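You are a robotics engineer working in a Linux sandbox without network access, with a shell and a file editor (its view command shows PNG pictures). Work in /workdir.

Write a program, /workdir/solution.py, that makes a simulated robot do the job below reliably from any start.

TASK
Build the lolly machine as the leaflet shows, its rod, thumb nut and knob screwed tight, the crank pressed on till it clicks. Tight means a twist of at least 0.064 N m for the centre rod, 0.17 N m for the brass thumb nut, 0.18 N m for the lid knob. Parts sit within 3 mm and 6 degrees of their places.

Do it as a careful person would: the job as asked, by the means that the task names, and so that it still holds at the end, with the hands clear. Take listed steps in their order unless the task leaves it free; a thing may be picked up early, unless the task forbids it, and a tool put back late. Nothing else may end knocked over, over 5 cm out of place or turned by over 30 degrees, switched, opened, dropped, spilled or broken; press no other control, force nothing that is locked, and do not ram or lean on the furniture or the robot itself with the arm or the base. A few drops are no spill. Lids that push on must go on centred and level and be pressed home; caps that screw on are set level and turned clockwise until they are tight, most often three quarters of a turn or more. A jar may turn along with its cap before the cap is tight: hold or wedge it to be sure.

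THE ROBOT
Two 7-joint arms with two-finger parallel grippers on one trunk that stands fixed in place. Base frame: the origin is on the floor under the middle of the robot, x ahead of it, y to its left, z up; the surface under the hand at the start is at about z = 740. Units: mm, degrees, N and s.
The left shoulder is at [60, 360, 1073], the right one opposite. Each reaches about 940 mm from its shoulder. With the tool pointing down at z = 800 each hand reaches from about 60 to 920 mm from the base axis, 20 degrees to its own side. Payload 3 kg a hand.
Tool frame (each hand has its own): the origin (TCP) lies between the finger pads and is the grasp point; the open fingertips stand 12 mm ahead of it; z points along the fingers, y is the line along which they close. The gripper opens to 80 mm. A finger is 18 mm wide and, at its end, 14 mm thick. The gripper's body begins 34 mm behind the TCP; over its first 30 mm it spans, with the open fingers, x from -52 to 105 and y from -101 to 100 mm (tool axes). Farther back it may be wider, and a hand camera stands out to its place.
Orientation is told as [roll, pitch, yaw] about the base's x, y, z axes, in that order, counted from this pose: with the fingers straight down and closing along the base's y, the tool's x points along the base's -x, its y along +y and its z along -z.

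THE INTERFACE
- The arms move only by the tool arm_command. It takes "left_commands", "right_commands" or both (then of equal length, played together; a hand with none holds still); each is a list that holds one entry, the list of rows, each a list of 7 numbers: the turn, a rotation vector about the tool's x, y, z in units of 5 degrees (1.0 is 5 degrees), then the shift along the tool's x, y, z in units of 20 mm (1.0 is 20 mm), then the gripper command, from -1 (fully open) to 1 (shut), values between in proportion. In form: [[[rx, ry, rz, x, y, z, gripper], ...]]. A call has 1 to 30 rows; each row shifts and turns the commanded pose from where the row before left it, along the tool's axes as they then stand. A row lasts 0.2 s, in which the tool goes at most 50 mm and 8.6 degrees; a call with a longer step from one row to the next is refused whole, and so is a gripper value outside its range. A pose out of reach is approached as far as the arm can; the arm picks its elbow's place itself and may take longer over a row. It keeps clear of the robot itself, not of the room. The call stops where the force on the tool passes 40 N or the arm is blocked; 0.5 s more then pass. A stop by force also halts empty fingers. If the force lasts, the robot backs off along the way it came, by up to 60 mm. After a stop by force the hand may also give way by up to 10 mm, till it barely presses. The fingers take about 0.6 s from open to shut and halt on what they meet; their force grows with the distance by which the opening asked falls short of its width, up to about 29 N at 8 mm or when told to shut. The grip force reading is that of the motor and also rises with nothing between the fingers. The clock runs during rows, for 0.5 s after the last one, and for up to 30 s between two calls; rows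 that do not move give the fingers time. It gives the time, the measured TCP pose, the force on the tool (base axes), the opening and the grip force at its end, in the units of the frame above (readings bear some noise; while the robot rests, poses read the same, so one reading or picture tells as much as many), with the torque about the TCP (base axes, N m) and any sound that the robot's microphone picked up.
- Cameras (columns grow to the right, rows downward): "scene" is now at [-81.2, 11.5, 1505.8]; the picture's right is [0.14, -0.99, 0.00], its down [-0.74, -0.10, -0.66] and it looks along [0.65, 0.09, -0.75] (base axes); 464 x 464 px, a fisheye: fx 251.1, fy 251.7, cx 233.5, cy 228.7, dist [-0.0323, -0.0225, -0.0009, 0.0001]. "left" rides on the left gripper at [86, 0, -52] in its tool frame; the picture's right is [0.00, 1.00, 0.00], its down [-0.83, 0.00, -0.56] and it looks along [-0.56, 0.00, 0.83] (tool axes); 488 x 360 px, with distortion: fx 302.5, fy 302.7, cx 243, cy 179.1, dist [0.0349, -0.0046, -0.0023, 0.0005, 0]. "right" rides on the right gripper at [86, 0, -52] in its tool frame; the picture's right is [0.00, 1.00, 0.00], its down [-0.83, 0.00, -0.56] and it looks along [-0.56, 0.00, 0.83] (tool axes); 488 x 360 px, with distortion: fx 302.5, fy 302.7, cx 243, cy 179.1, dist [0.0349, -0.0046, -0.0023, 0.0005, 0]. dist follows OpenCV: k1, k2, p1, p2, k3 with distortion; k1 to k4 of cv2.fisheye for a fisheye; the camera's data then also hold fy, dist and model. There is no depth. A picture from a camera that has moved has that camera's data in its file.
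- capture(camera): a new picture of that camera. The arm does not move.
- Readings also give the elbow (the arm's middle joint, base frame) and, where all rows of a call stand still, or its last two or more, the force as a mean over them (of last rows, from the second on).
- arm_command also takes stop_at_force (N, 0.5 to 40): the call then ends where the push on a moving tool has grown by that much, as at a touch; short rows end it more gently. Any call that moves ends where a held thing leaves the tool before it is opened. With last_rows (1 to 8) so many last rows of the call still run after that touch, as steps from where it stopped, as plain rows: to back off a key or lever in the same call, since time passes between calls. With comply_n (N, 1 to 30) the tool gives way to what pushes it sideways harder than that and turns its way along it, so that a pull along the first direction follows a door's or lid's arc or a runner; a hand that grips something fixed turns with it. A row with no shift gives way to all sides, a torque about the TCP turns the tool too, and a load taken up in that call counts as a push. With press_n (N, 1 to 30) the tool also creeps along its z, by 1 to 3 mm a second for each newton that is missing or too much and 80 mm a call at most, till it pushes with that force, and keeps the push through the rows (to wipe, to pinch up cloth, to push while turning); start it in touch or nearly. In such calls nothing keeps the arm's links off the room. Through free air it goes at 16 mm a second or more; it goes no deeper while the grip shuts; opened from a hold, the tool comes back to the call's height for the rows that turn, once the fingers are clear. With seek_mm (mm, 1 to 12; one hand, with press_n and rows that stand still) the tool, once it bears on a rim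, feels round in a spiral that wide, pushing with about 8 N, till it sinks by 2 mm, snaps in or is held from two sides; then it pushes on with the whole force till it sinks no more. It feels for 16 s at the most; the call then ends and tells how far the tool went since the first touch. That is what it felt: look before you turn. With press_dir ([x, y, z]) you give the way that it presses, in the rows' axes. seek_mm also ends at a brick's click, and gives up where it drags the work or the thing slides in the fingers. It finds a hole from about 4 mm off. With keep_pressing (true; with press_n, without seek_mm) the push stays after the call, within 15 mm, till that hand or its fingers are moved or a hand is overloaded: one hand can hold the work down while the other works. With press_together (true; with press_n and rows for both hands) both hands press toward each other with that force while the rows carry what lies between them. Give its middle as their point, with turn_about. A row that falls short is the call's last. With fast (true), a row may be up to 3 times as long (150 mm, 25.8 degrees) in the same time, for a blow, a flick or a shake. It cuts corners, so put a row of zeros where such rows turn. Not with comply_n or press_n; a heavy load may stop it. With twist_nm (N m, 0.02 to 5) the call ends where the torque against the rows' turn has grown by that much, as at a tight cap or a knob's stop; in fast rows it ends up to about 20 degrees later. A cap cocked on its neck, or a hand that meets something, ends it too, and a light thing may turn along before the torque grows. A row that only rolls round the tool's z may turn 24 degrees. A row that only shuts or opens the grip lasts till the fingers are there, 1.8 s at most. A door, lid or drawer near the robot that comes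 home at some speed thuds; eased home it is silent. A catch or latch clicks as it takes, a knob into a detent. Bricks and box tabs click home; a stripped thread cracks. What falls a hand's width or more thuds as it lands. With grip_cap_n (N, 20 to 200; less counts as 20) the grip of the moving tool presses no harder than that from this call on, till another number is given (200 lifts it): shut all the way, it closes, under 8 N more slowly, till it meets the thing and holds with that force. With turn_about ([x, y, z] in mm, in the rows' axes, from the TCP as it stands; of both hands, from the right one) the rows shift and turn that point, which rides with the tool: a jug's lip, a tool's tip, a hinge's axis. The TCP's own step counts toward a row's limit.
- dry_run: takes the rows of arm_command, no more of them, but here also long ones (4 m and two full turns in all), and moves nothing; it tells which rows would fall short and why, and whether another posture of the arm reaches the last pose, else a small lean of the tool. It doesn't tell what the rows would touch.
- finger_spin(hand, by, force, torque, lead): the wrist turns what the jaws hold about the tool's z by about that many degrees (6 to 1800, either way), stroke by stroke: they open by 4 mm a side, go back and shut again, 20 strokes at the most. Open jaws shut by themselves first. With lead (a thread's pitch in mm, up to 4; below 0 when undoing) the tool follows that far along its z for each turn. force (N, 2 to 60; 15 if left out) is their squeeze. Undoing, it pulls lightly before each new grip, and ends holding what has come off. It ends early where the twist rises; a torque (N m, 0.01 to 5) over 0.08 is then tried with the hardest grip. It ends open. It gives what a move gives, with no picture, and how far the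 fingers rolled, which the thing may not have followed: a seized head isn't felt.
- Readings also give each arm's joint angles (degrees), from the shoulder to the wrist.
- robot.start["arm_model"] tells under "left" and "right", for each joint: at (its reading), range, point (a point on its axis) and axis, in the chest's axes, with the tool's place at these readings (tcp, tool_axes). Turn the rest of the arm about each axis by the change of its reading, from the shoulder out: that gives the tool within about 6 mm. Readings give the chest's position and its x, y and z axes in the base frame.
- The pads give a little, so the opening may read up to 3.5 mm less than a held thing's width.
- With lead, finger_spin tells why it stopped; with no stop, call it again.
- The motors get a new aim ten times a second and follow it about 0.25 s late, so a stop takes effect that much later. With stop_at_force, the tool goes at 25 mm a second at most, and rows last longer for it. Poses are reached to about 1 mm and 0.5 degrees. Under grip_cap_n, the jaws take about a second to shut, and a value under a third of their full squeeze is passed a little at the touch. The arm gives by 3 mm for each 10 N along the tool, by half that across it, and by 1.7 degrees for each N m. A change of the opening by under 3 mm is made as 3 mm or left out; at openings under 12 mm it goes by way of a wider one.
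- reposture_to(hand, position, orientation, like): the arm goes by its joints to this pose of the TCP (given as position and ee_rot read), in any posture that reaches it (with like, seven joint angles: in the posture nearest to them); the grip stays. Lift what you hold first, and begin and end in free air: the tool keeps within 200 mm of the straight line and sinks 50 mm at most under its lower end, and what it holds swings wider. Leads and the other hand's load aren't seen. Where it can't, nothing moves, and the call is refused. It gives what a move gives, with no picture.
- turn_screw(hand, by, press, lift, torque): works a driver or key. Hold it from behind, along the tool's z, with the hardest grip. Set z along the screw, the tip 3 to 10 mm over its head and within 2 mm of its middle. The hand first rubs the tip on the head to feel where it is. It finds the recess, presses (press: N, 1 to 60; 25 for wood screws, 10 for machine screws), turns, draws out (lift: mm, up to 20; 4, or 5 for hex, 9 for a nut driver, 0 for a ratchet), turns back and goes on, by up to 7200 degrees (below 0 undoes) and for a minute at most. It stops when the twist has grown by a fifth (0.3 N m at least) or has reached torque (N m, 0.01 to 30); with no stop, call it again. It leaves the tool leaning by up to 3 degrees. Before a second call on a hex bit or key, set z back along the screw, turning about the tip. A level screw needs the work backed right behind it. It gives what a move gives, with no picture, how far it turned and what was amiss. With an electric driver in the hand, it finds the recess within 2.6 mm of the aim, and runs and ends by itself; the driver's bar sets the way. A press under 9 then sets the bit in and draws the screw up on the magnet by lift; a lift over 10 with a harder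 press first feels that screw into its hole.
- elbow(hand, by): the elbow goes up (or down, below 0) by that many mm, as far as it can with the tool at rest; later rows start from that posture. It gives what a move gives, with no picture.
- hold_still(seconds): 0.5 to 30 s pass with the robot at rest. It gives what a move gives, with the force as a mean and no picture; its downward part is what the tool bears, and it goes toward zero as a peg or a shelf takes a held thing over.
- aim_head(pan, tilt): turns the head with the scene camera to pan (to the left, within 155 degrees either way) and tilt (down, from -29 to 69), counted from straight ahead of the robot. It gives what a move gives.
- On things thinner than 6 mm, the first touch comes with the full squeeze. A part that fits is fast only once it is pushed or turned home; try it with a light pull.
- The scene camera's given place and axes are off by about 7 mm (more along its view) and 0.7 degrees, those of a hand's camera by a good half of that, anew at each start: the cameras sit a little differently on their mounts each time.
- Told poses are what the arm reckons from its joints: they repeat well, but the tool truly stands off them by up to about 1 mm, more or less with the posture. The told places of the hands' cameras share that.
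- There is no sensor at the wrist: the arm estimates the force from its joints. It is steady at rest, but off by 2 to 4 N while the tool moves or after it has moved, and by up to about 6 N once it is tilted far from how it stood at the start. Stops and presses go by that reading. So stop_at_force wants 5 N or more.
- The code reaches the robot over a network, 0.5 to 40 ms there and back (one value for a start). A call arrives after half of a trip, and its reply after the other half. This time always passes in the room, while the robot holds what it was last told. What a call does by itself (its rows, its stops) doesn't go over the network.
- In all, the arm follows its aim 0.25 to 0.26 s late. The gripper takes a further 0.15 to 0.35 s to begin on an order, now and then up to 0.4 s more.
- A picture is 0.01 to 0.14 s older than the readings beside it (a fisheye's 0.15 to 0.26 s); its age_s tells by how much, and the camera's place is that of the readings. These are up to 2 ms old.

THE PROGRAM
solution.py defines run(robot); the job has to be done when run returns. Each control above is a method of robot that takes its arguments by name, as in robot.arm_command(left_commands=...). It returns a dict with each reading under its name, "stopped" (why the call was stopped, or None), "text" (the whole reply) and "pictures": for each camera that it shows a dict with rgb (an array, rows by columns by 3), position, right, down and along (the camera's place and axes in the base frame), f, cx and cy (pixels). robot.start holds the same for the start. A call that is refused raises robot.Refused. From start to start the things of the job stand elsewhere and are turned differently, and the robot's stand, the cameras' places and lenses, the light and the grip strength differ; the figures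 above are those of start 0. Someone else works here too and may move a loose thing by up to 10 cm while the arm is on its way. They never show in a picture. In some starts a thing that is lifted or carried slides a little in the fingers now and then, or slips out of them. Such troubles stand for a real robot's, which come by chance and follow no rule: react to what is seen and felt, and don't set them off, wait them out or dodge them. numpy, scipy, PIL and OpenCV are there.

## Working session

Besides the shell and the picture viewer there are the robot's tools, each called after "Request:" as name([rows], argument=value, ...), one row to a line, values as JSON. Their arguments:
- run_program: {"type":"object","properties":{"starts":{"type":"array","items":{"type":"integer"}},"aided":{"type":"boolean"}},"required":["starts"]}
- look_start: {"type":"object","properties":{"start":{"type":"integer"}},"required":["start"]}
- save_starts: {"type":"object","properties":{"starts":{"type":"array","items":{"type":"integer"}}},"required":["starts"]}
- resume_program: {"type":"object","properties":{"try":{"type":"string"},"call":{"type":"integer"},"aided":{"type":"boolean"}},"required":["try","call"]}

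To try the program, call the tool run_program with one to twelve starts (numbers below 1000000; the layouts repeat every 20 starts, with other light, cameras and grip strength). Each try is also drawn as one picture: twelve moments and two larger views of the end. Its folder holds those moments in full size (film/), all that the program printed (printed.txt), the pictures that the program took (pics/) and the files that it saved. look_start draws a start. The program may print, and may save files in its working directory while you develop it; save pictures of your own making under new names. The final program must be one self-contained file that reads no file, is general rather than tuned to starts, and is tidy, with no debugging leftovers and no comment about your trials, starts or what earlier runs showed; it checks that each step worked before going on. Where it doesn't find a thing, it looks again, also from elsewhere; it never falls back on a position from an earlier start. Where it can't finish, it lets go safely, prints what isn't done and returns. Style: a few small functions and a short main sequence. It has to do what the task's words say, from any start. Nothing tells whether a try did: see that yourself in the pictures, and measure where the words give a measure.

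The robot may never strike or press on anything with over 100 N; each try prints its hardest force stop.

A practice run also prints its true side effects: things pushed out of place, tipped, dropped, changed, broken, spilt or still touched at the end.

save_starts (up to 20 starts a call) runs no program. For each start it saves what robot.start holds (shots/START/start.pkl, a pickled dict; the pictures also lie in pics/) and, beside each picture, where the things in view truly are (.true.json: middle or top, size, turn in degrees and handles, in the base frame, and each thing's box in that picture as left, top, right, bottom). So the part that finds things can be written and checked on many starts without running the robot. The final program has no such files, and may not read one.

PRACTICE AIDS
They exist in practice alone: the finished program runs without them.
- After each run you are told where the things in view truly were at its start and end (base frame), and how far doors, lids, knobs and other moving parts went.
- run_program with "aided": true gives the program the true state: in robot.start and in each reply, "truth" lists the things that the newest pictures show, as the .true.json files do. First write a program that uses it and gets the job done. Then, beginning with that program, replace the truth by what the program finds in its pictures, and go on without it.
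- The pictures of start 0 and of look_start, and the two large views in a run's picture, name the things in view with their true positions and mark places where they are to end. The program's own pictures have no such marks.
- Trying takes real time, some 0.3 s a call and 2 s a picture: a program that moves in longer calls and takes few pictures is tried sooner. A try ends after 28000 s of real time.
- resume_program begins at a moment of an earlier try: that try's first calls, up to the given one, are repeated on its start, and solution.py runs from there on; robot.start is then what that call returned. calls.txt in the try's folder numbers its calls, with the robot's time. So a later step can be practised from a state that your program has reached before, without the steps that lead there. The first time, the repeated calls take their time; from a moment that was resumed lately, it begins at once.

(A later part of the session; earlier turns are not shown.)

```bash
cd /workdir && cat src/k_*.py src/l_*.py
```

```text
def measure(bench, views, name):
    """Refines the place of a part that is about to be taken; the last picture must still show it there."""
    place, shape = bench.places[name], SHAPES[name]
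    lean, heading = 2 * (name == 'rod' and in_holder(bench, name)), has_heading(name, place)
    nudges = grid(span(8, 1), span(8, 1), [0], [0], [0], span(12 * heading, 3))
    pose, edges = refit(views, shape, place, (3, 3, 0.1, lean, lean, 4 * heading), shift(*place[:3, 3]), nudges)
    last = fit(views[-1:], shape, pose, (0.1, 0.1), (2,))[1]
    debug('measure', name, views[-1], [(name, pose)], as_six(inv(place) @ pose), edges, last, gone(bench, views[-1]))
    if last < 0.25:
        raise Trouble(f'the {name} is not where it was')
    bench.places[name] = pose


def measure_load(hand, view, spread=(0.08, 0.5, 1.5, 0.5, 0.5, 0.5)):
    """Finds how the load sits in the fingers; a larger slide is believed only if it fits the picture far better."""
    name, expected = hand.load, hand.pose @ hand.held
    about = shift(*hand.pose[:3, 3]) @ turn(z=yaw_of(hand.pose @ DOWN))
    nudges = np.r_[grid(span(6, 1), [0], np.arange(-10, 5), [0], span(18, 3)), grid([0], [0], [0], span(6, 2), span(6, 2), span(24, 2))]
    kept = refit([view], SHAPES[name], expected, spread, about, grid([0]))
    slid = refit([view], SHAPES[name], expected, (1, 0.5, 1, 2, 2, 2), about, nudges)
    pose, edges = slid if slid[1] > 1.5 * kept[1] else kept
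    debug('load', name, view, [(name, pose)], as_six(inv(about) @ pose @ inv(expected) @ about), kept[1], slid[1], hand.width, 'SLID' * (pose is slid[0]))
    hand.held = inv(hand.pose) @ pose
    view.blockers.append((SHAPES[name], pose))


def grasp(bench, name, plan):
    hand, grip, views = plan.hand, plan.grip, []
    bench.places[name] = plan.place
    bench.park(bench.other(hand))
    bench.travel(hand, shift(z=65) @ plan.place @ grip.pose, 80)
    for height in 25, 0:
        views.append(hand.look())
        measure(bench, views, name)
        hand.opening, goal = opening_for(grip), bench.places[name] @ grip.pose
        if hand.move(shift(z=height) @ goal, speed=60, stop_at_force=8):
            raise Trouble(f'something is in the way of the {name}')
    hand.settle(goal)
    hand.grip(0)
    debug('gripped', name, None, None, hand.width, grip.width, hand.force)
    if hand.width < 1 or abs(hand.width - grip.width) > 3.5:
        hand.grip(opening_for(grip))
        raise Trouble(f'the fingers missed the {name}')
    hand.origin = bench.places.pop(name)
    hand.load, hand.held = name, inv(hand.pose) @ hand.origin
    measure_load(hand, hand.look(), (0.3, 1, 0.08, 0.5, 0.3, 1))


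def take(bench, name, plan):
    grasp(bench, name, plan)
    plan.hand.reach(shift(z=45 if name in SLOTS else 20) @ plan.hand.pose, speed=80)


def aim_for(hand, goal):
    """The tool pose that brings the held part to a goal; a round part keeps the tool's heading."""
    if not has_heading(hand.load, goal):
        goal = goal @ turn(z=yaw_of(inv(goal) @ hand.pose @ hand.held))
    return goal @ inv(hand.held)


def release(bench, hand):
    """Opens the fingers a little, and notes where that leaves the load."""
    name, hand.load = hand.load, None
    bench.places[name] = hand.pose @ hand.held
    hand.grip(min(float(hand.width) + (4.5 if name == 'coin' else 10), 80))


def lift_off(hand):
    hand.reach(shift(z=30) @ hand.pose, speed=80)


def set_down(bench, hand, goal):
    """Puts the load on the table, or back in the holder."""
    name = hand.load
    bench.park(bench.other(hand))
    bench.travel(hand, shift(z=45 if name in SLOTS else 25) @ goal @ inv(hand.held))
    measure_load(hand, hand.look())
    hand.reach(aim_for(hand, shift(z=40 if name in SLOTS else 20) @ goal), speed=50)
    hand.move(aim_for(hand, shift(z=-5) @ goal), speed=25, stop_at_force=14 if name == 'body' else 5)
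    debug('set down', name, None, None, as_six(inv(goal) @ hand.pose @ hand.held), hand.force)
    release(bench, hand)
    bench.places[name] = goal
    lift_off(hand)


# ---------------------------------------------------------------- building

# How far from its seat each part is lined up; and, if the hand can't follow it all the way, from where it is let slide.
STARTS = dict(dish=20, chute=66, coin=38, crank=14, rod=20, bowl=195, rotor=191, guard=171, seat=170, globe=160, plate=65,
              nut=47, lid=61, knob=27)
SLIDES = {'chute': 42, 'coin': 13, 'rotor': 62, 'guard': 48}
Thread = collections.namedtuple('Thread', 'pitch turns torque')
THREADS = {'rod': Thread(1.0, 6, 0.11), 'nut': Thread(1.25, 6, 0.25), 'knob': Thread(1.25, 3, 0.26)}


def measure_machine(bench, view):
    """Refines the machine's place, if the picture should show enough of it."""
    body, shape = bench.places['body'], machine_shape(*bench.built)
    if view.edge_match(shape, body, body[None]).size < 60:
        return
    pose, edges = refit([view], shape, body, (3, 3, 0, 0, 0, 2), body, grid(span(12, 1.5), span(12, 1.5), [0], [0], [0], span(12, 3)))
    debug('machine', '', view, [(n, pose @ inv(body) @ p) for n, p in bench.machine().items()], as_six(inv(body) @ pose)[[0, 1, 5]], edges)
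    if edges < 0.24:
        raise Trouble('the machine is not where it was')
    bench.places['body'] = pose


def way_in(bench, name):
    """The frame at a part's seat whose z points back along the way that the part goes in."""
    return bench.places['body'] @ SEATS[name] @ turn(x=90 * (name == 'crank'))


def offset(bench, name, pose):
    """How far a part is beside its way in, and how far along it from its seat."""
    return (inv(way_in(bench, name)) @ pose)[:3, 3]


def before_seat(bench, name, gap, aside=(0, 0)):
    return shift(*way_in(bench, name)[:3, :3] @ (*aside, gap)) @ bench.places['body'] @ SEATS[name]


def line_up(bench, hand, gap):
    """Holds the load at a gap from its seat, going by a picture that shows both."""
    view = hand.look()
    measure_load(hand, view)
    measure_machine(bench, view)
    hand.settle(aim_for(hand, before_seat(bench, hand.load, gap)))


def fetch(bench, name):
    make_ready(bench, name)
    plan = plan_fitting(bench, name)
    debug('plan', name, None, None, plan.hand.side, plan.take, plan.put, [grip is plan.grip for grip in GRIPS[name]].index(True))
    take(bench, name, plan)
    bench.travel(plan.hand, shift(*STARTS[name] * way_in(bench, name)[:3, 2] + 15 * UP) @ plan.goal @ plan.grip.pose)
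    line_up(bench, plan.hand, STARTS[name])
    return plan.hand


def feed_in(bench, hand):
    """Brings the load to its seat or its thread; where it catches, it backs off and tries a little to the side."""
    name, caught, misses = hand.load, np.inf, 0
    end = THREADS[name].pitch * THREADS[name].turns if name in THREADS else SLIDES.get(name, 0)
    for _ in range(32):
        gap = offset(bench, name, hand.pose @ hand.held)[2]
        debug('fed', name, None, None, offset(bench, name, hand.pose @ hand.held), hand.force, misses)
        if gap < -4.5:
            raise Trouble(f'nothing bears the {name}')
        if gap < end + (12 if name in SLIDES else 3):
            return
        misses, caught = (0 if gap < caught - 3 else misses + 1), min(gap, caught)
        aside = carry(turn(z=137.5 * misses), (0.55 * misses ** 0.5, 0, 0))[:2]
        hand.reach(shift(*4 * way_in(bench, name)[:3, 2]) @ hand.pose, speed=50)
        if misses % 6 == 0:
            line_up(bench, hand, gap + 4)
        hand.settle(aim_for(hand, before_seat(bench, name, gap + 4, aside)))
        hand.move(aim_for(hand, before_seat(bench, name, SLIDES.get(name, end - 6), aside)), speed=25, stop_at_force=5)
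    raise Trouble(f'the {name} does not go in')


def slot_in(bench, hand):
    """Enters a plate corner first, along the slot's back wall, and lowers it as far as the fingers can follow."""
    corner = [(-17.5, -2, 4, 11), (-17.5, -2, -4.5, 11), (-17.5, 1, -4.5, 11), (-25.2, 1, -4.5, 11),
              (-25.8, 1, -5, 6), (-25.8, 0.6, -6, 3), (-25, 0, -8, 0)]
    name = hand.load
    for _ in range(3):
        line_up(bench, hand, STARTS[name])
        mouth = bench.places['body'] @ shift(0, -53.4, 82)
        path = [aim_for(hand, mouth @ shift(x, y, z) @ turn(y=-lean) @ shift(x=25)) for x, y, z, lean in corner]
        hand.settle(path[0])
        if not any(hand.move(pose, speed=25, stop_at_force=10) for pose in path[1:]):
            hand.move(aim_for(hand, before_seat(bench, name, SLIDES[name])), speed=25, stop_at_force=8)
        debug('slotted', name, None, None, offset(bench, name, hand.pose @ hand.held), hand.force)
        if not hand.stopped:
            return
        hand.reach(shift(z=12) @ hand.pose, speed=50)
    raise Trouble(f'the {name} does not enter its slot')


def brace(bench, hand):
    """Backs the body with the other hand's fingertips."""
    other, back = bench.other(hand), bench.places['body'][:3, 1]
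    room, pose = plan_brace(bench, hand, aim_for(hand, before_seat(bench, 'crank', 0)))
    debug('brace', '', None, None, room, as_six(inv(bench.places['body']) @ pose @ inv(DOWN)))
    bench.travel(other, shift(*25 * back) @ pose, 0)
    other.move(shift(*-2 * back) @ pose, speed=15, stop_at_force=5)


def push_till_click(hand, way, reach):
    """Pushes in small steps, then eases off; tells whether there was a click."""
    start, clicked = hand.pose, False
    for _ in range(reach):
        hand.play([np.r_[2 * way @ hand.pose[:3, :3], 0, 0, 0]])
        debug('push', '', None, None, (hand.pose - start)[:3, 3] @ way, hand.force @ way, hand.force)
        clicked = 'snap' in hand.text
        if clicked or hand.stopped or hand.force @ way < -33 or (hand.pose - start)[:3, 3] @ way > reach:
            break
    hand.stay(2, press_n=1, press_dir=list(way @ hand.pose[:3, :3]))
    return clicked


def press_on(bench, hand):
    """Pushes the crank on its shaft until it clicks: in the grip, or if it slides there, with the shut fingers."""
    brace(bench, hand)
    feed_in(bench, hand)
    back, other, holding = bench.places['body'][:3, 1], bench.other(hand), hand.pose
    clicked = 'snap' in hand.text or push_till_click(hand, back, 11)
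    release(bench, hand)
    if not clicked:
        hand.reach(shift(*-28 * back - 7 * UP) @ holding, speed=60)
        hand.grip(0)
        clicked = push_till_click(hand, back, 36)
        hand.reach(shift(*-10 * back) @ hand.pose, speed=60)
    if clicked:
        bench.loose.remove('crank')
    lift_off(hand)
    other.reach(shift(*25 * back) @ other.pose, speed=80)
    bench.park(other)


def tighten(bench, hand):
    """Screws the load down until the twist is reached twice running."""
    name, thread, tight = hand.load, THREADS[hand.load], 0
    x, y, lowest = hand.pose[:3, 3] - offset(bench, name, hand.pose @ hand.held) * UP
    bench.places[name], hand.load, opening = hand.pose @ hand.held, None, float(hand.width) + 10
    for _ in range(thread.turns + 3):
        try:
            hand.call('finger_spin', hand=hand.side, by=45 if tight else 720, force=25, torque=thread.torque, lead=thread.pitch)
            tight = (tight + 1) * ('rose to the torque' in hand.text)
            debug('spun', name, None, None, as_six(inv(shift(x, y, lowest)) @ hand.pose @ DOWN), hand.joints[6])
            if 'nothing' in hand.text:
                raise Trouble(f'the fingers lost the {name}')
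        finally:
            hand.grip(opening)
        if tight == 2:
            return bench.loose.remove(name)
        hand.settle(tool(x, y, max(hand.pose[2, 3], lowest), yaw_of(hand.pose @ DOWN)))
    raise Trouble(f'the {name} does not get tight')


def view_machine(bench, name, sides=(-1, 1)):
    """A picture of a part's seat, from in front if it is there, which also brings the machine's place up to date."""
    seat = SEATS.get(name, shift(y=-1))
    yaws = 90 + np.outer(sides, np.arange(10, 50 if seat[1, 3] else 180, 15)).ravel()
    view = bench.look_at(centre(name, bench.places['body'] @ seat), 165 + SHAPES[name].radius, yaw_of(bench.places['body']) + yaws)
    masked = copy.copy(view)
    masked.blockers = view.blockers + [(SHAPES[name], bench.places['body'] @ seat)] * (name in SEATS)
    measure_machine(bench, masked)
    return view


def inspect(bench, name):
    """Looks for a part at its seat or on its way in, from several sides; tells its gap from the seat if it is there."""
    for sides in (-1, 1), [-1], [1]:
        view = view_machine(bench, name, sides)
        view.blockers.append((machine_shape(*bench.built), bench.places['body']))
        nudges = grid([0], [0], np.arange(0, SLIDES.get(name, 0) + 12, 0.5))
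        pose, edges = refit([view], SHAPES[name], before_seat(bench, name, 0), (0.1, 0.1, 2, 0.5, 0.5), way_in(bench, name), nudges)
        debug('inspect', name, view, [*bench.machine().items(), (name, pose)], as_six(inv(before_seat(bench, name, 0)) @ pose), edges)
        if edges > 0.4:
            bench.places[name] = pose
            return offset(bench, name, pose)[2]
    return None


def make_ready(bench, name):
    """Moves a part until it stands upright where a hand has room to take it."""
    for _ in range(4):
        standing = in_holder(bench, name) or bench.places[name][2, :3] @ upright(name)[2, :3] > 0.99
        room = plan_fitting(bench, name).take if standing else -99
        plan = room < 0 and not in_holder(bench, name) and plan_setting(bench, name)
        if room < 0: debug('not ready', name, None, None, standing, room, bench.places[name][2, :3], plan and (plan.hand.side, plan.take, plan.put))
        if not plan and room > -12:
            return
        if not plan:
            break
        take(bench, name, plan)
        set_down(bench, plan.hand, plan.goal)
        search(bench, name, centre(name, plan.goal), leans_of(name))
    raise Stuck(f'the {name} lies so that no hand can take it')


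def in_machine(bench, name):
    return np.hypot(*offset(bench, name, bench.places[name])[:2]) < 8 and offset(bench, name, bench.places[name])[2] < STARTS[name]


def accept(bench, name, gap):
    """Counts a part as fitted if it is seen at its seat and, where it has to be, is fastened."""
    if gap is not None and abs(gap) < 2.8 and name not in bench.loose:
        del bench.places[name]
        bench.built.append(name)
    return name in bench.built


def install(bench, name):
    if in_machine(bench, name):
        plan = plan_fitting(bench, name)
        hand = plan.hand
        grasp(bench, name, plan._replace(place=shift(*(bench.places[name] - plan.goal)[:3, 3]) @ plan.goal))
    else:
        hand = fetch(bench, name)
    if name == 'crank':
        press_on(bench, hand)
    else:
        (slot_in if name in ('chute', 'coin') else feed_in)(bench, hand)
        (tighten if name in THREADS else release)(bench, hand)
        lift_off(hand)
    if not accept(bench, name, inspect(bench, name)):
        raise Trouble(f'the {name} is not fast in its place')


def place_body(bench, name):
    site = choose_site(bench)
    if site is not bench.places[name]:
        plan = plan_carry(bench, name, GRIPS[name], site[None])
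        take(bench, name, plan)
        set_down(bench, plan.hand, site)
    view_machine(bench, name)


class Stuck(Exception):
    """There is no way to go on."""


def empty_hands(bench):
    for hand in bench.hands:
        if hand.load:
            set_down(bench, hand, hand.origin)


def take_stock(bench, name):
    """Frees the hands and finds the machine and a part again; tells whether the part has ended up fitted."""
    empty_hands(bench)
    try:
        view_machine(bench, 'body')
    except Trouble:
        search(bench, 'body', bench.places['body'][:3, 3], [upright('body')])
    if name == 'body':
        return False
    near = centre(name, bench.places[name])
    gap = inspect(bench, name) if np.hypot(*(near - centre(name, before_seat(bench, name, 0)))[:2]) < 15 else None
    if gap is None and not (name in SLOTS and search_holder(bench, name)):
        search(bench, name, near, leans_of(name))
    return accept(bench, name, gap)


def persist(bench, step, name):
    """Carries out a step; after trouble it takes stock and tries again."""
    for attempt in range(8):
        try:
            if not (attempt and take_stock(bench, name)):
                step(bench, name)
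            return
        except Trouble as trouble:
            debug('TROUBLE', str(trouble), None, None, getattr(trouble, 'pose', np.eye(4))[:3, 3])
            if isinstance(trouble, Slip):
                bench.places[trouble.name] = on_table(*centre(trouble.name, trouble.pose)[:2]) @ upright(trouble.name)
    raise Stuck(f'the {name} could not be fitted')
```

```bash
cd /workdir && cat src/a_*.py src/b_*.py src/c_*.py src/d_*.py
```

```text
"""Builds the lolly machine with two arms.

Poses are 4x4 matrices in the base frame, in mm. Parts are found by colour, then measured by fitting the
edges of their models to hand-camera pictures: on the table before each grip, in the fingers before each
insertion, and in the machine afterwards.
"""
import collections
import contextlib
import copy
import functools
import itertools

import cv2
import numpy as np
from scipy.spatial import ConvexHull
from scipy.spatial.transform import Rotation, Slerp

TABLE = 740.0
UP = np.array([0.0, 0.0, 1.0])
DOWN = np.diag([-1.0, 1.0, -1.0, 1.0])


# ---------------------------------------------------------------- poses

def unit(v):
    return v / np.maximum(np.linalg.norm(v, axis=-1, keepdims=True), 1e-9)


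def shift(x=0.0, y=0.0, z=0.0):
    pose = np.eye(4)
    pose[:3, 3] = x, y, z
    return pose


def turn(x=0.0, y=0.0, z=0.0):
    """The turn by a rotation vector in degrees."""
    pose = np.eye(4)
    pose[:3, :3] = cv2.Rodrigues(np.radians([x, y, z]))[0]
    return pose


def nudge(six):
    return shift(*six[:3]) @ turn(*six[3:])


def as_six(pose):
    return np.r_[pose[:3, 3], Rotation.from_matrix(pose[:3, :3]).as_rotvec(degrees=True)]


def inv(pose):
    return np.linalg.inv(pose)


def carry(pose, points):
    return np.asarray(points, float) @ pose[:3, :3].T + pose[:3, 3]


def yaw_of(pose):
    return np.degrees(np.arctan2(pose[1, 0], pose[0, 0]))


def wrap(angle):
    return (angle + 180) % 360 - 180


def on_table(x, y, yaw=0.0):
    return shift(x, y, TABLE) @ turn(z=yaw)


def tool(x=0.0, y=0.0, z=0.0, yaw=0.0, tilt=0.0):
    """A tool pose. At yaw 0 the camera is on the -x side; a positive tilt brings it up over the fingers."""
    return shift(x, y, z) @ turn(z=yaw) @ turn(y=tilt) @ DOWN


def between(poses, marks, wanted):
    """Interpolates poses that stand at rising marks."""
    poses = np.array(poses)
    result = np.tile(np.eye(4), (len(wanted), 1, 1))
    result[:, :3, :3] = Slerp(marks, Rotation.from_matrix(poses[:, :3, :3]))(np.minimum(wanted, marks[-1])).as_matrix()
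    result[:, :3, 3] = np.transpose([np.interp(wanted, marks, column) for column in poses[:, :3, 3].T])
    return result


def grid(*steps):
    """All nudges made of the given lists of three shifts and three turns."""
    six = np.array(list(itertools.product(*steps, *[[0.0]] * (6 - len(steps)))))
    poses = np.tile(np.eye(4), (len(six), 1, 1))
    poses[:, :3, 3], poses[:, :3, :3] = six[:, :3], Rotation.from_rotvec(six[:, 3:], degrees=True).as_matrix()
    return poses


def span(half, step):
    return np.arange(-half, half + step / 2, step)


# ---------------------------------------------------------------- solid models

def lathe(*profile, sides=36):
    """A solid of revolution, as rings of vertices; the (radius, height) profile runs counter-clockwise."""
    angles = (np.arange(sides) + 0.5) * 2 * np.pi / sides
    return np.array([np.c_[r * np.cos(angles), r * np.sin(angles), np.full(sides, z)] for r, z in profile])


def loft(*levels):
    """A solid through (outline, height) levels, from the bottom up; outlines run counter-clockwise."""
    rings = [np.c_[outline, np.full(len(outline), z)] for outline, z in levels]
    bottom, top = (np.broadcast_to(0.8 * ring[0] + 0.2 * ring.mean(0), ring.shape) for ring in (rings[0], rings[-1]))
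    return np.array([bottom, *rings, top])


def rectangle(x0, x1, y0, y1):
    return np.array([(x0, y0), (x1, y0), (x1, y1), (x0, y1)], float)


def box(x0, x1, y0, y1, z0, z1):
    return loft((rectangle(x0, x1, y0, y1), z0), (rectangle(x0, x1, y0, y1), z1))


def squircle(half, power=4.0, sides=40):
    angles = (np.arange(sides) + 0.5) * 2 * np.pi / sides
    rays = np.c_[np.cos(angles), np.sin(angles)]
    return half * rays / (np.abs(rays) ** power).sum(1, keepdims=True) ** (1 / power)


def mirrored(solid):
    return [solid, solid[:, ::-1] * (-1, 1, 1)]


class Shape:
    """A union of solids: its triangles, and points along its edges with the normals of both faces."""

    def __init__(self, *solids, rounding=0.0, spacing=2.0):
        self.solids, edges, triangles = solids, [], []
        for rings in solids:
            following = np.roll(rings, -1, 1)
            a, b, c, d = rings[:-1], following[:-1], following[1:], rings[1:]
            normal = unit(np.cross(c - a, d - b))
            first = 0 if np.allclose(rings[0], rings[-1]) else 1
            edges += [np.stack([a, b, normal, np.roll(normal, 1, 0)], -2)[first:].reshape(-1, 4, 3),
                      np.stack([a, d, normal, np.roll(normal, 1, 1)], -2).reshape(-1, 4, 3)]
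            triangles += [np.stack(corners, -2).reshape(-1, 3, 3) for corners in ((a, b, c), (a, c, d))]
        edges, triangles = np.concatenate(edges), np.concatenate(triangles)
        area = np.linalg.norm(np.cross(triangles[:, 1] - triangles[:, 0], triangles[:, 2] - triangles[:, 0]), axis=1)
        self.triangles = triangles[area > 1e-6]
        length = np.linalg.norm(edges[:, 1] - edges[:, 0], axis=1)
        flat = (edges[:, 2] * edges[:, 3]).sum(1)
        count = np.where((length > 1e-6) & (flat < 0.9999), np.maximum(np.round(length / spacing), 1), 0).astype(int)
        which = np.repeat(np.arange(len(edges)), count)
        along = (np.arange(len(which)) - np.repeat(np.cumsum(count) - count, count) + 0.5) / count[which]
        run = edges[which, 1] - edges[which, 0]
        self.points, self.tangents = edges[which, 0] + run * along[:, None], unit(run)
        self.normals, self.sharp, self.rounding = edges[which, 2:], flat[which] < 0.88, rounding
        self.corners = self.normals.sum(1) / np.maximum(1 + flat[which, None], 0.5)
        vertices = self.triangles.reshape(-1, 3)
        self.hull = vertices[ConvexHull(vertices).vertices]
        self.middle = (self.points.min(0) + self.points.max(0)) / 2
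        self.radius = np.linalg.norm(self.points - self.middle, axis=1).max()

    def scatter(self, count, up=None):
        """Points strewn over the surface, or over the faces that are turned up."""
        a, b, c = np.moveaxis(self.triangles, 1, 0)
        normals, random = np.cross(b - a, c - a), np.random.default_rng(0)
        area = np.linalg.norm(normals, axis=1) * (1 if up is None else np.maximum(unit(normals) @ up, 0) ** 2)
        return (random.dirichlet((1, 1, 1), (count, 1)) @ random.choice(self.triangles, count, p=area / area.sum()))[:, 0]

    def spread_points(self):
        """A few points that cover the shape evenly."""
        chosen = self.points[:1]
        for _ in range(int(8 + self.radius / 3)):
            chosen = np.r_[chosen, [self.points[np.linalg.norm(self.points[:, None] - chosen, axis=2).min(1).argmax()]]]
        return chosen

    def outline(self, pose):
        """The creases and contours that face the origin: their points, tangents, and points just off them."""
        sight = unit(inv(pose)[:3, 3] - self.points)
        facing = np.einsum('nij,nj->ni', self.normals, sight) > 0.02
        contour = facing[:, 0] != facing[:, 1]
        seen = contour | (facing[:, 0] & self.sharp)
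        points, tangents, corners = self.points[seen], self.tangents[seen], self.corners[seen]
        aside = unit(np.cross(sight[seen], tangents))
        jut = (corners * aside).sum(1, keepdims=True) * contour[seen, None]
        return points - self.rounding * (jut - np.sign(jut)) * aside, tangents, points + 0.2 * corners


def hidden(points, blockers):
    """Which points lie behind one of the (shape, pose) blockers, seen from the origin."""
    result, directions = np.zeros(len(points), bool), unit(points)
    for shape, pose in blockers:
        near = ~result & (np.linalg.norm(np.cross(directions, carry(pose, shape.middle)), axis=1) < shape.radius + 1)
        if near.any():
            a, b, c = np.moveaxis(carry(pose, shape.triangles), 1, 0).astype(np.float32)
            normal = np.cross(b - a, c - a)
            depth = (normal * a).sum(1)
            a, b, c, normal, depth = (v[depth < 0] for v in (a, b, c, normal, depth))
            rays = points[near].astype(np.float32)
            covered = rays @ normal.T < depth
            for p, q in ((a, b), (b, c), (c, a)):
                covered &= rays @ np.cross(p, q).T <= 0
            result[near] = covered.any(1)
    return result


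class Wire:
    """Straight edges that hide nothing and show from any side."""
    middle, radius = np.zeros(3), -1.0

    def __init__(self, *lines):
        self.points = np.concatenate([np.linspace(a, b, 12) for a, b in lines])
        self.tangents = np.repeat(unit(np.diff(lines, axis=1))[:, 0], 12, 0)

    def outline(self, _pose):
        return self.points, self.tangents, self.points


# ---------------------------------------------------------------- the kit
# Each part has its own frame as it sits in the machine: z up from its underside, the front toward -y.

def ring(*profile):
    return lathe(*profile, profile[0])


def forward(solid, height=0.0):
    """Lays a solid of revolution so that its axis points to the front."""
    return carry(shift(z=height) @ turn(x=90), solid)


def body_solids():
    half = [(23, -111), (28, -109), (32.3, -105), (57.3, -50.5), (57.3, 47.5), (54.3, 54.5), (47.3, 57.5)]
    foot = np.array(half + [(-x, y) for x, y in half[::-1]])
    rail = np.array([(29.8, -59.2), (29.8, -50.5), (25.8, -50.5), (25.8, -56.3), (21, -56.3), (21, -59.2)])
    return [loft((foot, 0), (foot, 7.7)),
            loft((squircle(51), 7.7), (squircle(43.2), 24.5), (squircle(39.8), 93), (squircle(33), 105)),
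            box(-29.8, 29.8, -50.5, -38, 7.7, 81.8), box(-29.8, 29.8, -59.2, -50.5, 7.7, 26.5),
            *mirrored(loft((rail, 26.5), (rail, 81.8))),
            carry(shift(y=-86.3), ring((17.3, 7.7), (19.8, 7.7), (19.8, 13.4), (17.3, 13.4))),
            lathe((2.9, 105), (2.9, 116.4), (0, 116.4), sides=16)]


def globe_profile():
    angles = np.linspace(-1, 1, 13) * np.arccos(0.6)
    return [(30, 0), *zip(50 * np.cos(angles), 50 + 50 * np.sin(angles)), (30, 100), (27.1, 100), (27.1, 91)]


def holder_solids():
    slot = [box(-29.8, 29.8, 5, 12.8, 7, 28), *mirrored(box(25.9, 29.8, -4.5, 5, 7, 28))]
    return [box(-120, 70, -24.8, 24.8, 0, 7.3), box(70, 120, -30, 30, 0, 35),
            *(solid + (x, 0, 0) for x in (-80, 10) for solid in slot)]


SHAPES = {
    'leaflet': Shape(loft((rectangle(-210, 210, -96, 96), 0), (rectangle(-210, 210, 50, 60), 265)), spacing=8),
    'holder': Shape(*holder_solids(), spacing=4),
    'body': Shape(*body_solids()),
    'dish': Shape(lathe((0, 0), (16, 0), (17, 10), (21, 17.4), (20, 17.4), (16, 10), (14.7, 1.9), (0, 1.9))),
    'chute': Shape(box(-25, 25, -2.3, 2.3, 0, 28), box(-13.9, 13.9, -19.5, -2.3, 22, 24),
                   *mirrored(box(11, 13.9, -19.5, -2.3, 5.6, 22)), rounding=0.5),
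    'coin': Shape(box(-25, 25, -2.5, 2.5, 0, 46),
                  forward(lathe((14, 2.5), (14, 13.5), (4, 13.5), (4, 20.9), (0, 20.9)), 18), rounding=0.5),
    'crank': Shape(box(-19.4, 19.4, -22, -10.4, -4.5, 4.5),
                   forward(lathe((4, 10.4), (4, 0), (8.1, 0), (8.1, 10.4), (0, 10.4))), rounding=1.6),
    'rod': Shape(lathe((0, 0), (6, 0), (6, 126), (3.7, 126), (3.7, 184), (0, 184), sides=20)),
    'bowl': Shape(ring((6.6, 0), (32.4, 0), (32.4, 32.5), (29, 32.5), (29, 4), (6.6, 4))),
    'rotor': Shape(ring((6.6, 0), (27.4, 0), (27.4, 10), (10.9, 10), (10.9, 20), (6.6, 20))),
    'guard': Shape(ring((6.6, 0), (27.4, 0), (27.4, 2.6), (10.9, 2.6), (10.9, 16.8), (6.6, 16.8))),
    'seat': Shape(ring((25.3, 0), (28.5, 0), (28.5, 5.5), (34, 5.5), (34, 15.5), (30.7, 15.5), (30.7, 9.2), (25.3, 9.2))),
    'globe': Shape(lathe(*globe_profile())),
    'plate': Shape(ring((4.8, 0), (25.5, 0), (25.5, 6.2), (29.9, 6.2), (29.9, 8.9), (10.9, 8.9), (10.9, 16.9), (4.8, 16.9))),
    'nut': Shape(ring((4.2, 0), (11.7, 0), (11.7, 14.2), (4.2, 14.2))),
    'lid': Shape(ring((4.8, 0), (34, 0), (34, 11), (33.2, 16.5), (31, 21.3), (25, 26.2), (15, 30.1), (4.8, 32.2))),
    'knob': Shape(lathe((0, 0), (9.6, 0), (9.6, 6), (13.9, 6), (13.9, 18.9), (11.8, 21), (0, 21))),
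}
BARE, RED, BLUE, YELLOW, BLACK, WOOD, GREY, UNSEEN = range(8)
COLOURS = dict.fromkeys(SHAPES, GREY) | {'holder': WOOD, 'body': RED, 'bowl': RED, 'lid': RED, 'guard': BLUE, 'coin': YELLOW,
                                         'rotor': YELLOW, 'nut': YELLOW, 'seat': BLACK, 'knob': BLACK}
FINGER = Shape(box(-9.3, 9.6, -0.2, 15.5, -6.8, 10.5),
               loft(*[(rectangle(-11.5, 11.5, 10, 29), z) for z in (-37, -22)], (rectangle(-9.5, 9.5, 7, 17), -6)), spacing=20)


def pad_edges(width):
    """The straight edges of both finger pads, in the tool frame."""
    lines = np.array([((9, 1.5, 9.4), (9, 8, 9.4)), ((9, 9.35, 8.4), (9, 9.43, -4.6)),
                      ((7.5, 7.97, -6.13), (-6, 7.97, -6.13)), ((-7.56, 1.5, -6.13), (-7.56, 7, -6.13))]) + (0, width / 2, 0)
    return Wire(*lines, *lines * (1, -1, 1))


SEATS = {'dish': shift(0, -86.3, 7.7), 'chute': shift(0, -53.3, 26.2), 'coin': shift(0, -53.3, 54.1),
         'crank': shift(0, -66.8, 71.7), 'rod': shift(z=105), 'bowl': shift(z=105), 'rotor': shift(z=109),
         'guard': shift(z=129), 'seat': shift(z=132.8), 'globe': shift(z=141.9), 'plate': shift(z=235.8),
         'nut': shift(z=252.8), 'lid': shift(z=239.8), 'knob': shift(z=272)}
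SLOTS = {'coin': shift(10, 2.2, 7.6) @ turn(x=2), 'rod': shift(95, 0, 6)}
REVERSIBLE = ('crank', 'globe', 'nut')
KEYED = ('leaflet', 'holder', 'body', 'chute', 'coin', 'crank')

# How a part may be held to fit it: the tool's pose in the part's frame, and the width between the pads.
Grip = collections.namedtuple('Grip', 'pose width')
GRIPS = {
    'body': [Grip(tool(z=119, yaw=yaw), 6) for yaw in (0, 180, 20, -20, 160, 200)],
    'dish': [Grip(tool(z=19, yaw=90, tilt=-22), 42)],
    'chute': [Grip(tool(0, 0, *pose), 50) for pose in ((27, 90, 0), (27, 90, 14), (28.5, -90, 20))],
    'coin': [Grip(tool(z=46.5), 5)],
    'crank': [Grip(tool(0, -16.5, 0, yaw, tilt) @ shift(z=-9), 40) for yaw, tilt in ((90, 0), (-90, 20))],
    'rod': [Grip(tool(z=166), 7.5)],
    'bowl': [Grip(tool(0, y, 28, tilt=45) @ shift(z=-5), 3.5) for y in (-30.2, 30.2)],
    'rotor': [Grip(tool(z=23.5, tilt=45) @ shift(z=-3), 22)],
    'guard': [Grip(tool(z=17, tilt=45) @ shift(z=-3), 22)],
    'seat': [Grip(tool(0, y, 22.5, tilt=45) @ shift(z=-3), 3) for y in (-32.2, 32.2)],
    'globe': [Grip(tool(z=102, tilt=tilt) @ shift(z=-3), 60) for tilt in (40, -40)],
    'plate': [Grip(tool(z=z, tilt=tilt), 22) for z, tilt in ((22.5, 0), (24.5, -25), (24.5, 25))],
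    'nut': [Grip(tool(z=14.5), 23)],
    'lid': [Grip(tool(z=z, tilt=tilt), 68) for z, tilt in ((15, 0), (16.5, -15), (16.5, 15))],
    'knob': [Grip(tool(z=17), 28)],
}


@functools.cache
def machine_shape(*parts):
    return Shape(*SHAPES['body'].solids, *(carry(SEATS[name], solid) for name in parts for solid in SHAPES[name].solids))


# The room that the larger things take, as boxes (x, y, half width, half depth, top) in their frames.
BOXES = {'body': [(0, -27, 58, 85, 14), (0, -8, 46, 53, 117)],
         'holder': [(0, 0, 120, 30, 35)],
         'leaflet': [(0, -72, 212, 26, 95), (0, -22, 212, 26, 180), (0, 50, 212, 50, 268)]}


# ---------------------------------------------------------------- pictures and edge fitting

class View:
    """A hand-camera picture with the camera's pose and the triangles that may hide things in it."""

    def __init__(self, picture, camera, blockers=()):
        self.rgb = picture['rgb']
        self.image = cv2.GaussianBlur(self.rgb.astype(np.float32), (0, 0), 0.6)
        self.focal = np.array([picture['f'], picture['fy']])
        self.centre = np.array([picture['cx'], picture['cy']])
        self.dist = np.array(picture['dist'], float)
        self.camera, self.blockers = camera, list(blockers)
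        self.size = np.array(self.rgb.shape[1::-1])

    def seen_from(self, camera):
        """The same picture in another frame, with nothing in the way."""
        twin = copy.copy(self)
        twin.camera, twin.blockers = camera, []
        return twin

    def lens(self, local):
        """Pixels of points that are given in the camera's frame."""
        x, y = np.moveaxis(np.clip(local[..., :2] / np.maximum(local[..., 2:], 1e-3), -1.5, 1.5), -1, 0)
        k1, k2, p1, p2, k3 = self.dist
        rr = x * x + y * y
        scale = 1 + rr * (k1 + rr * (k2 + rr * k3))
        return np.stack([x * scale + 2 * p1 * x * y + p2 * (rr + 2 * x * x),
                         y * scale + p1 * (rr + 2 * y * y) + 2 * p2 * x * y], -1) * self.focal + self.centre

    def project(self, points):
        return self.lens(carry(inv(self.camera), points))

    def inside(self, pixels, margin=3):
        return ((pixels > margin) & (pixels < self.size - 1 - margin)).all(-1)

    def sample(self, image, pixels):
        return cv2.remap(image, pixels.astype(np.float32), None, cv2.INTER_LINEAR, borderMode=cv2.BORDER_REPLICATE)

    def colours(self):
        """Each pixel's colour class, judged against the table's own colour."""
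        red, green, blue = np.moveaxis(np.log(cv2.GaussianBlur(self.image, (0, 0), 1.0) + 8), -1, 0)
        tones = np.stack([red - green, blue - green, (red + green + blue) / 3])
        tan = (abs(tones[0] - 0.14) < 0.17) & (abs(tones[1] + 0.22) < 0.1)
        red, blue, light = tones - np.median(tones[:, tan | ~tan.any()], 1)[:, None, None]
        return np.select([red > 0.5, blue > 0.45, blue < -0.4, light < -0.75, red - blue > 0.22, blue - red > 0.13],
                         [RED, BLUE, YELLOW, BLACK, WOOD, GREY]).astype(np.uint8)

    def colours_without(self, things, low=True):
        """The colour classes on the table top, with the blockers and the given (shape, pose) things blanked out."""
        top = cv2.morphologyEx((self.colours == BARE).astype(np.uint8), cv2.MORPH_OPEN, np.ones((25, 25)))
        if top.any():
            cv2.fillConvexPoly(top, cv2.convexHull(cv2.findNonZero(top)), 1)
        colours = np.pad(np.where(top | (not low), self.colours, UNSEEN)[1:-1, 1:-1], 1, constant_values=UNSEEN)
        for shape, pose in [*self.blockers, *things]:
            local = carry(inv(self.camera) @ pose, np.r_[shape.hull, shape.points])
            if (local[:, 2] > 20).any():
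                hull = cv2.convexHull(self.lens(local[local[:, 2] > 20]).astype(np.int32))
                cv2.fillConvexPoly(colours, hull, UNSEEN)
                cv2.polylines(colours, [hull], True, UNSEEN, 12 if shape is FINGER else 5)
        return colours

    def edge_points(self, shape, pose, blockers=(), most=1000):
        """The visible edge points of a shape, with their pixels and normals; all poses are in the camera's frame."""
        points, tangents, lifted = shape.outline(pose)
        pixels = self.lens(carry(pose, points))
        seen = np.flatnonzero(self.inside(pixels))
        seen = seen[~hidden(carry(pose, lifted[seen]), [*blockers, (shape, pose)])]
        seen = seen[::len(seen) // most + 1]
        run = self.lens(carry(pose, points[seen] + 0.1 * tangents[seen])) - pixels[seen]
        return points[seen], pixels[seen], unit(run[:, ::-1] * (1, -1))

    def edge_match(self, shape, pose, trials, blur=2.0):
        """How well the edges match at each trial pose, of many that look much like `pose`; all in the base frame."""
        to_camera = inv(self.camera)
        points, _, normals = self.edge_points(shape, to_camera @ pose, [(s, to_camera @ p) for s, p in self.blockers], 200)
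        if not len(points):
            return np.zeros((len(trials), 0))
        local = to_camera @ trials
        pixels = self.lens((points @ local[:, :3, :3].transpose(0, 2, 1) + local[:, None, :3, 3]).astype(np.float32))
        step = np.linalg.norm(self.sample(self.image, pixels + blur * normals)
                              - self.sample(self.image, pixels - blur * normals), axis=2)
        return step / (step + 30) * self.inside(pixels, 0)

    def contrast(self, pixels, normals, reach):
        """The strength of the picture's edges at half-pixel steps along each normal."""
        steps = np.arange(-2 * reach - 2, 2 * reach + 3) / 2
        line = pixels[:, None] + steps[:, None] * normals[:, None]
        aside = (normals[:, ::-1] * (1, -1))[:, None]
        profile = sum(self.sample(self.image, line + k * aside) for k in (-1.2, 0, 1.2)) / 3
        return np.linalg.norm(profile[:, 2:] - profile[:, :-2], axis=2), steps[1:-1]

    def nearest_edges(self, pixels, normals, reach):
        """For each point the offset along its normal to the likeliest edge, and a weight from 0 to 1."""
        if not len(pixels):
            return np.zeros(0), np.zeros(0)
        strength, steps = self.contrast(pixels, normals, reach)
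        before, here, after = strength[:, :-2], strength[:, 1:-1], strength[:, 2:]
        weight = np.where((here >= before) & (here > after), here ** 2 / (here ** 2 + 7.0 ** 2), 0)
        best = (weight * here ** 0.3 * np.exp(-(steps[1:-1] / reach) ** 2)).argmax(1)
        before, here, after, weight = (v[np.arange(len(best)), best] for v in (before, here, after, weight))
        fraction = np.clip((before - after) / np.minimum(2 * (before - 2 * here + after), -1e-6), -0.5, 0.5)
        return steps[1:-1][best] + fraction / 2, weight


def adjust(scene, spread, reaches=(5, 3, 2, 2)):
    """Least-squares fit of model edges to pictures.

    scene(parameters) lists (view, shape, pose in the camera's frame); spread is each parameter's prior spread
    about 0. Returns the parameters and, for each entry, how well each of its edge points lies on an edge.
    """
    spread = np.asarray(spread, float)
    values = np.zeros(len(spread))
    for reach in reaches:
        entries = scene(values)
        poses = np.array([[pose for _, _, pose in scene(values + 0.01 * e)] for e in np.eye(len(values))])
        parts = []
        for k, (view, shape, pose) in enumerate(entries):
            blockers = [(s, inv(view.camera) @ p) for s, p in view.blockers]
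            blockers += [(s, p) for v, s, p in entries if v is view and p is not pose]
            points, pixels, normals = view.edge_points(shape, pose, blockers)
            local = carry(pose, points)
            gain = np.stack([((view.lens(local + 0.01 * e) - pixels) * normals).sum(1) for e in np.eye(3)], 1)
            lever = gain[:, :, None] * np.c_[points, np.ones(len(points))][:, None]
            slopes = lever.reshape(-1, 12) @ (poses[:, k] - pose)[:, :3].reshape(-1, 12).T * 1e4
            parts.append((*view.nearest_edges(pixels, normals, reach), slopes))
        offset, weight, slopes = map(np.concatenate, zip(*parts))
        step = np.zeros(len(values))
        for width in np.geomspace(reach / 2, reach / 4, 6):
            weighted = slopes.T * weight / (1 + ((slopes @ step - offset) / width) ** 2) ** 2
            step = np.linalg.solve(weighted @ slopes + np.diag(spread ** -2), weighted @ offset - values / spread ** 2)
        values = values + step
    return values, [w * (abs(s @ step - o) < 0.8) for o, w, s in parts]


def share(hits):
    """The share of edge points that lie on edges, over several pictures."""
    hits = np.concatenate(hits, -1)
    return hits.sum(-1) / (hits.shape[-1] + 10)


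def fit(views, shape, pose, spread, reaches=(5, 3, 2, 2), about=None):
    """Refines a shape's pose; spread holds the freedom of three shifts and three turns in the frame `about`."""
    about = pose if about is None else about
    free = np.flatnonzero(spread)

    def moved(values):
        six = np.zeros(6)
        six[free] = values
        return about @ nudge(six) @ inv(about) @ pose

    values, hits = adjust(lambda v: [(view, shape, inv(view.camera) @ moved(v)) for view in views],
                          np.asarray(spread)[free], reaches)
    return moved(values), share(hits)


def refit(views, shape, pose, spread, about, nudges):
    """Fits a shape where it should be; and, in case that it has moved, farther afield and after the likeliest nudge."""
    trials = about @ nudges @ inv(about) @ pose
    rough = trials[share([view.edge_match(shape, pose, trials) for view in views]).argmax()]
    fits = [fit(views, shape, start, spread, reaches, about)
            for start, reaches in ((pose, (3, 2, 2)), (pose, (8, 5, 3, 2, 2)), (rough, (5, 3, 2, 2)))]
    return fits[np.argmax([edges - doubt for (_, edges), doubt in zip(fits, (0, 0.02, 0.08))])]
```

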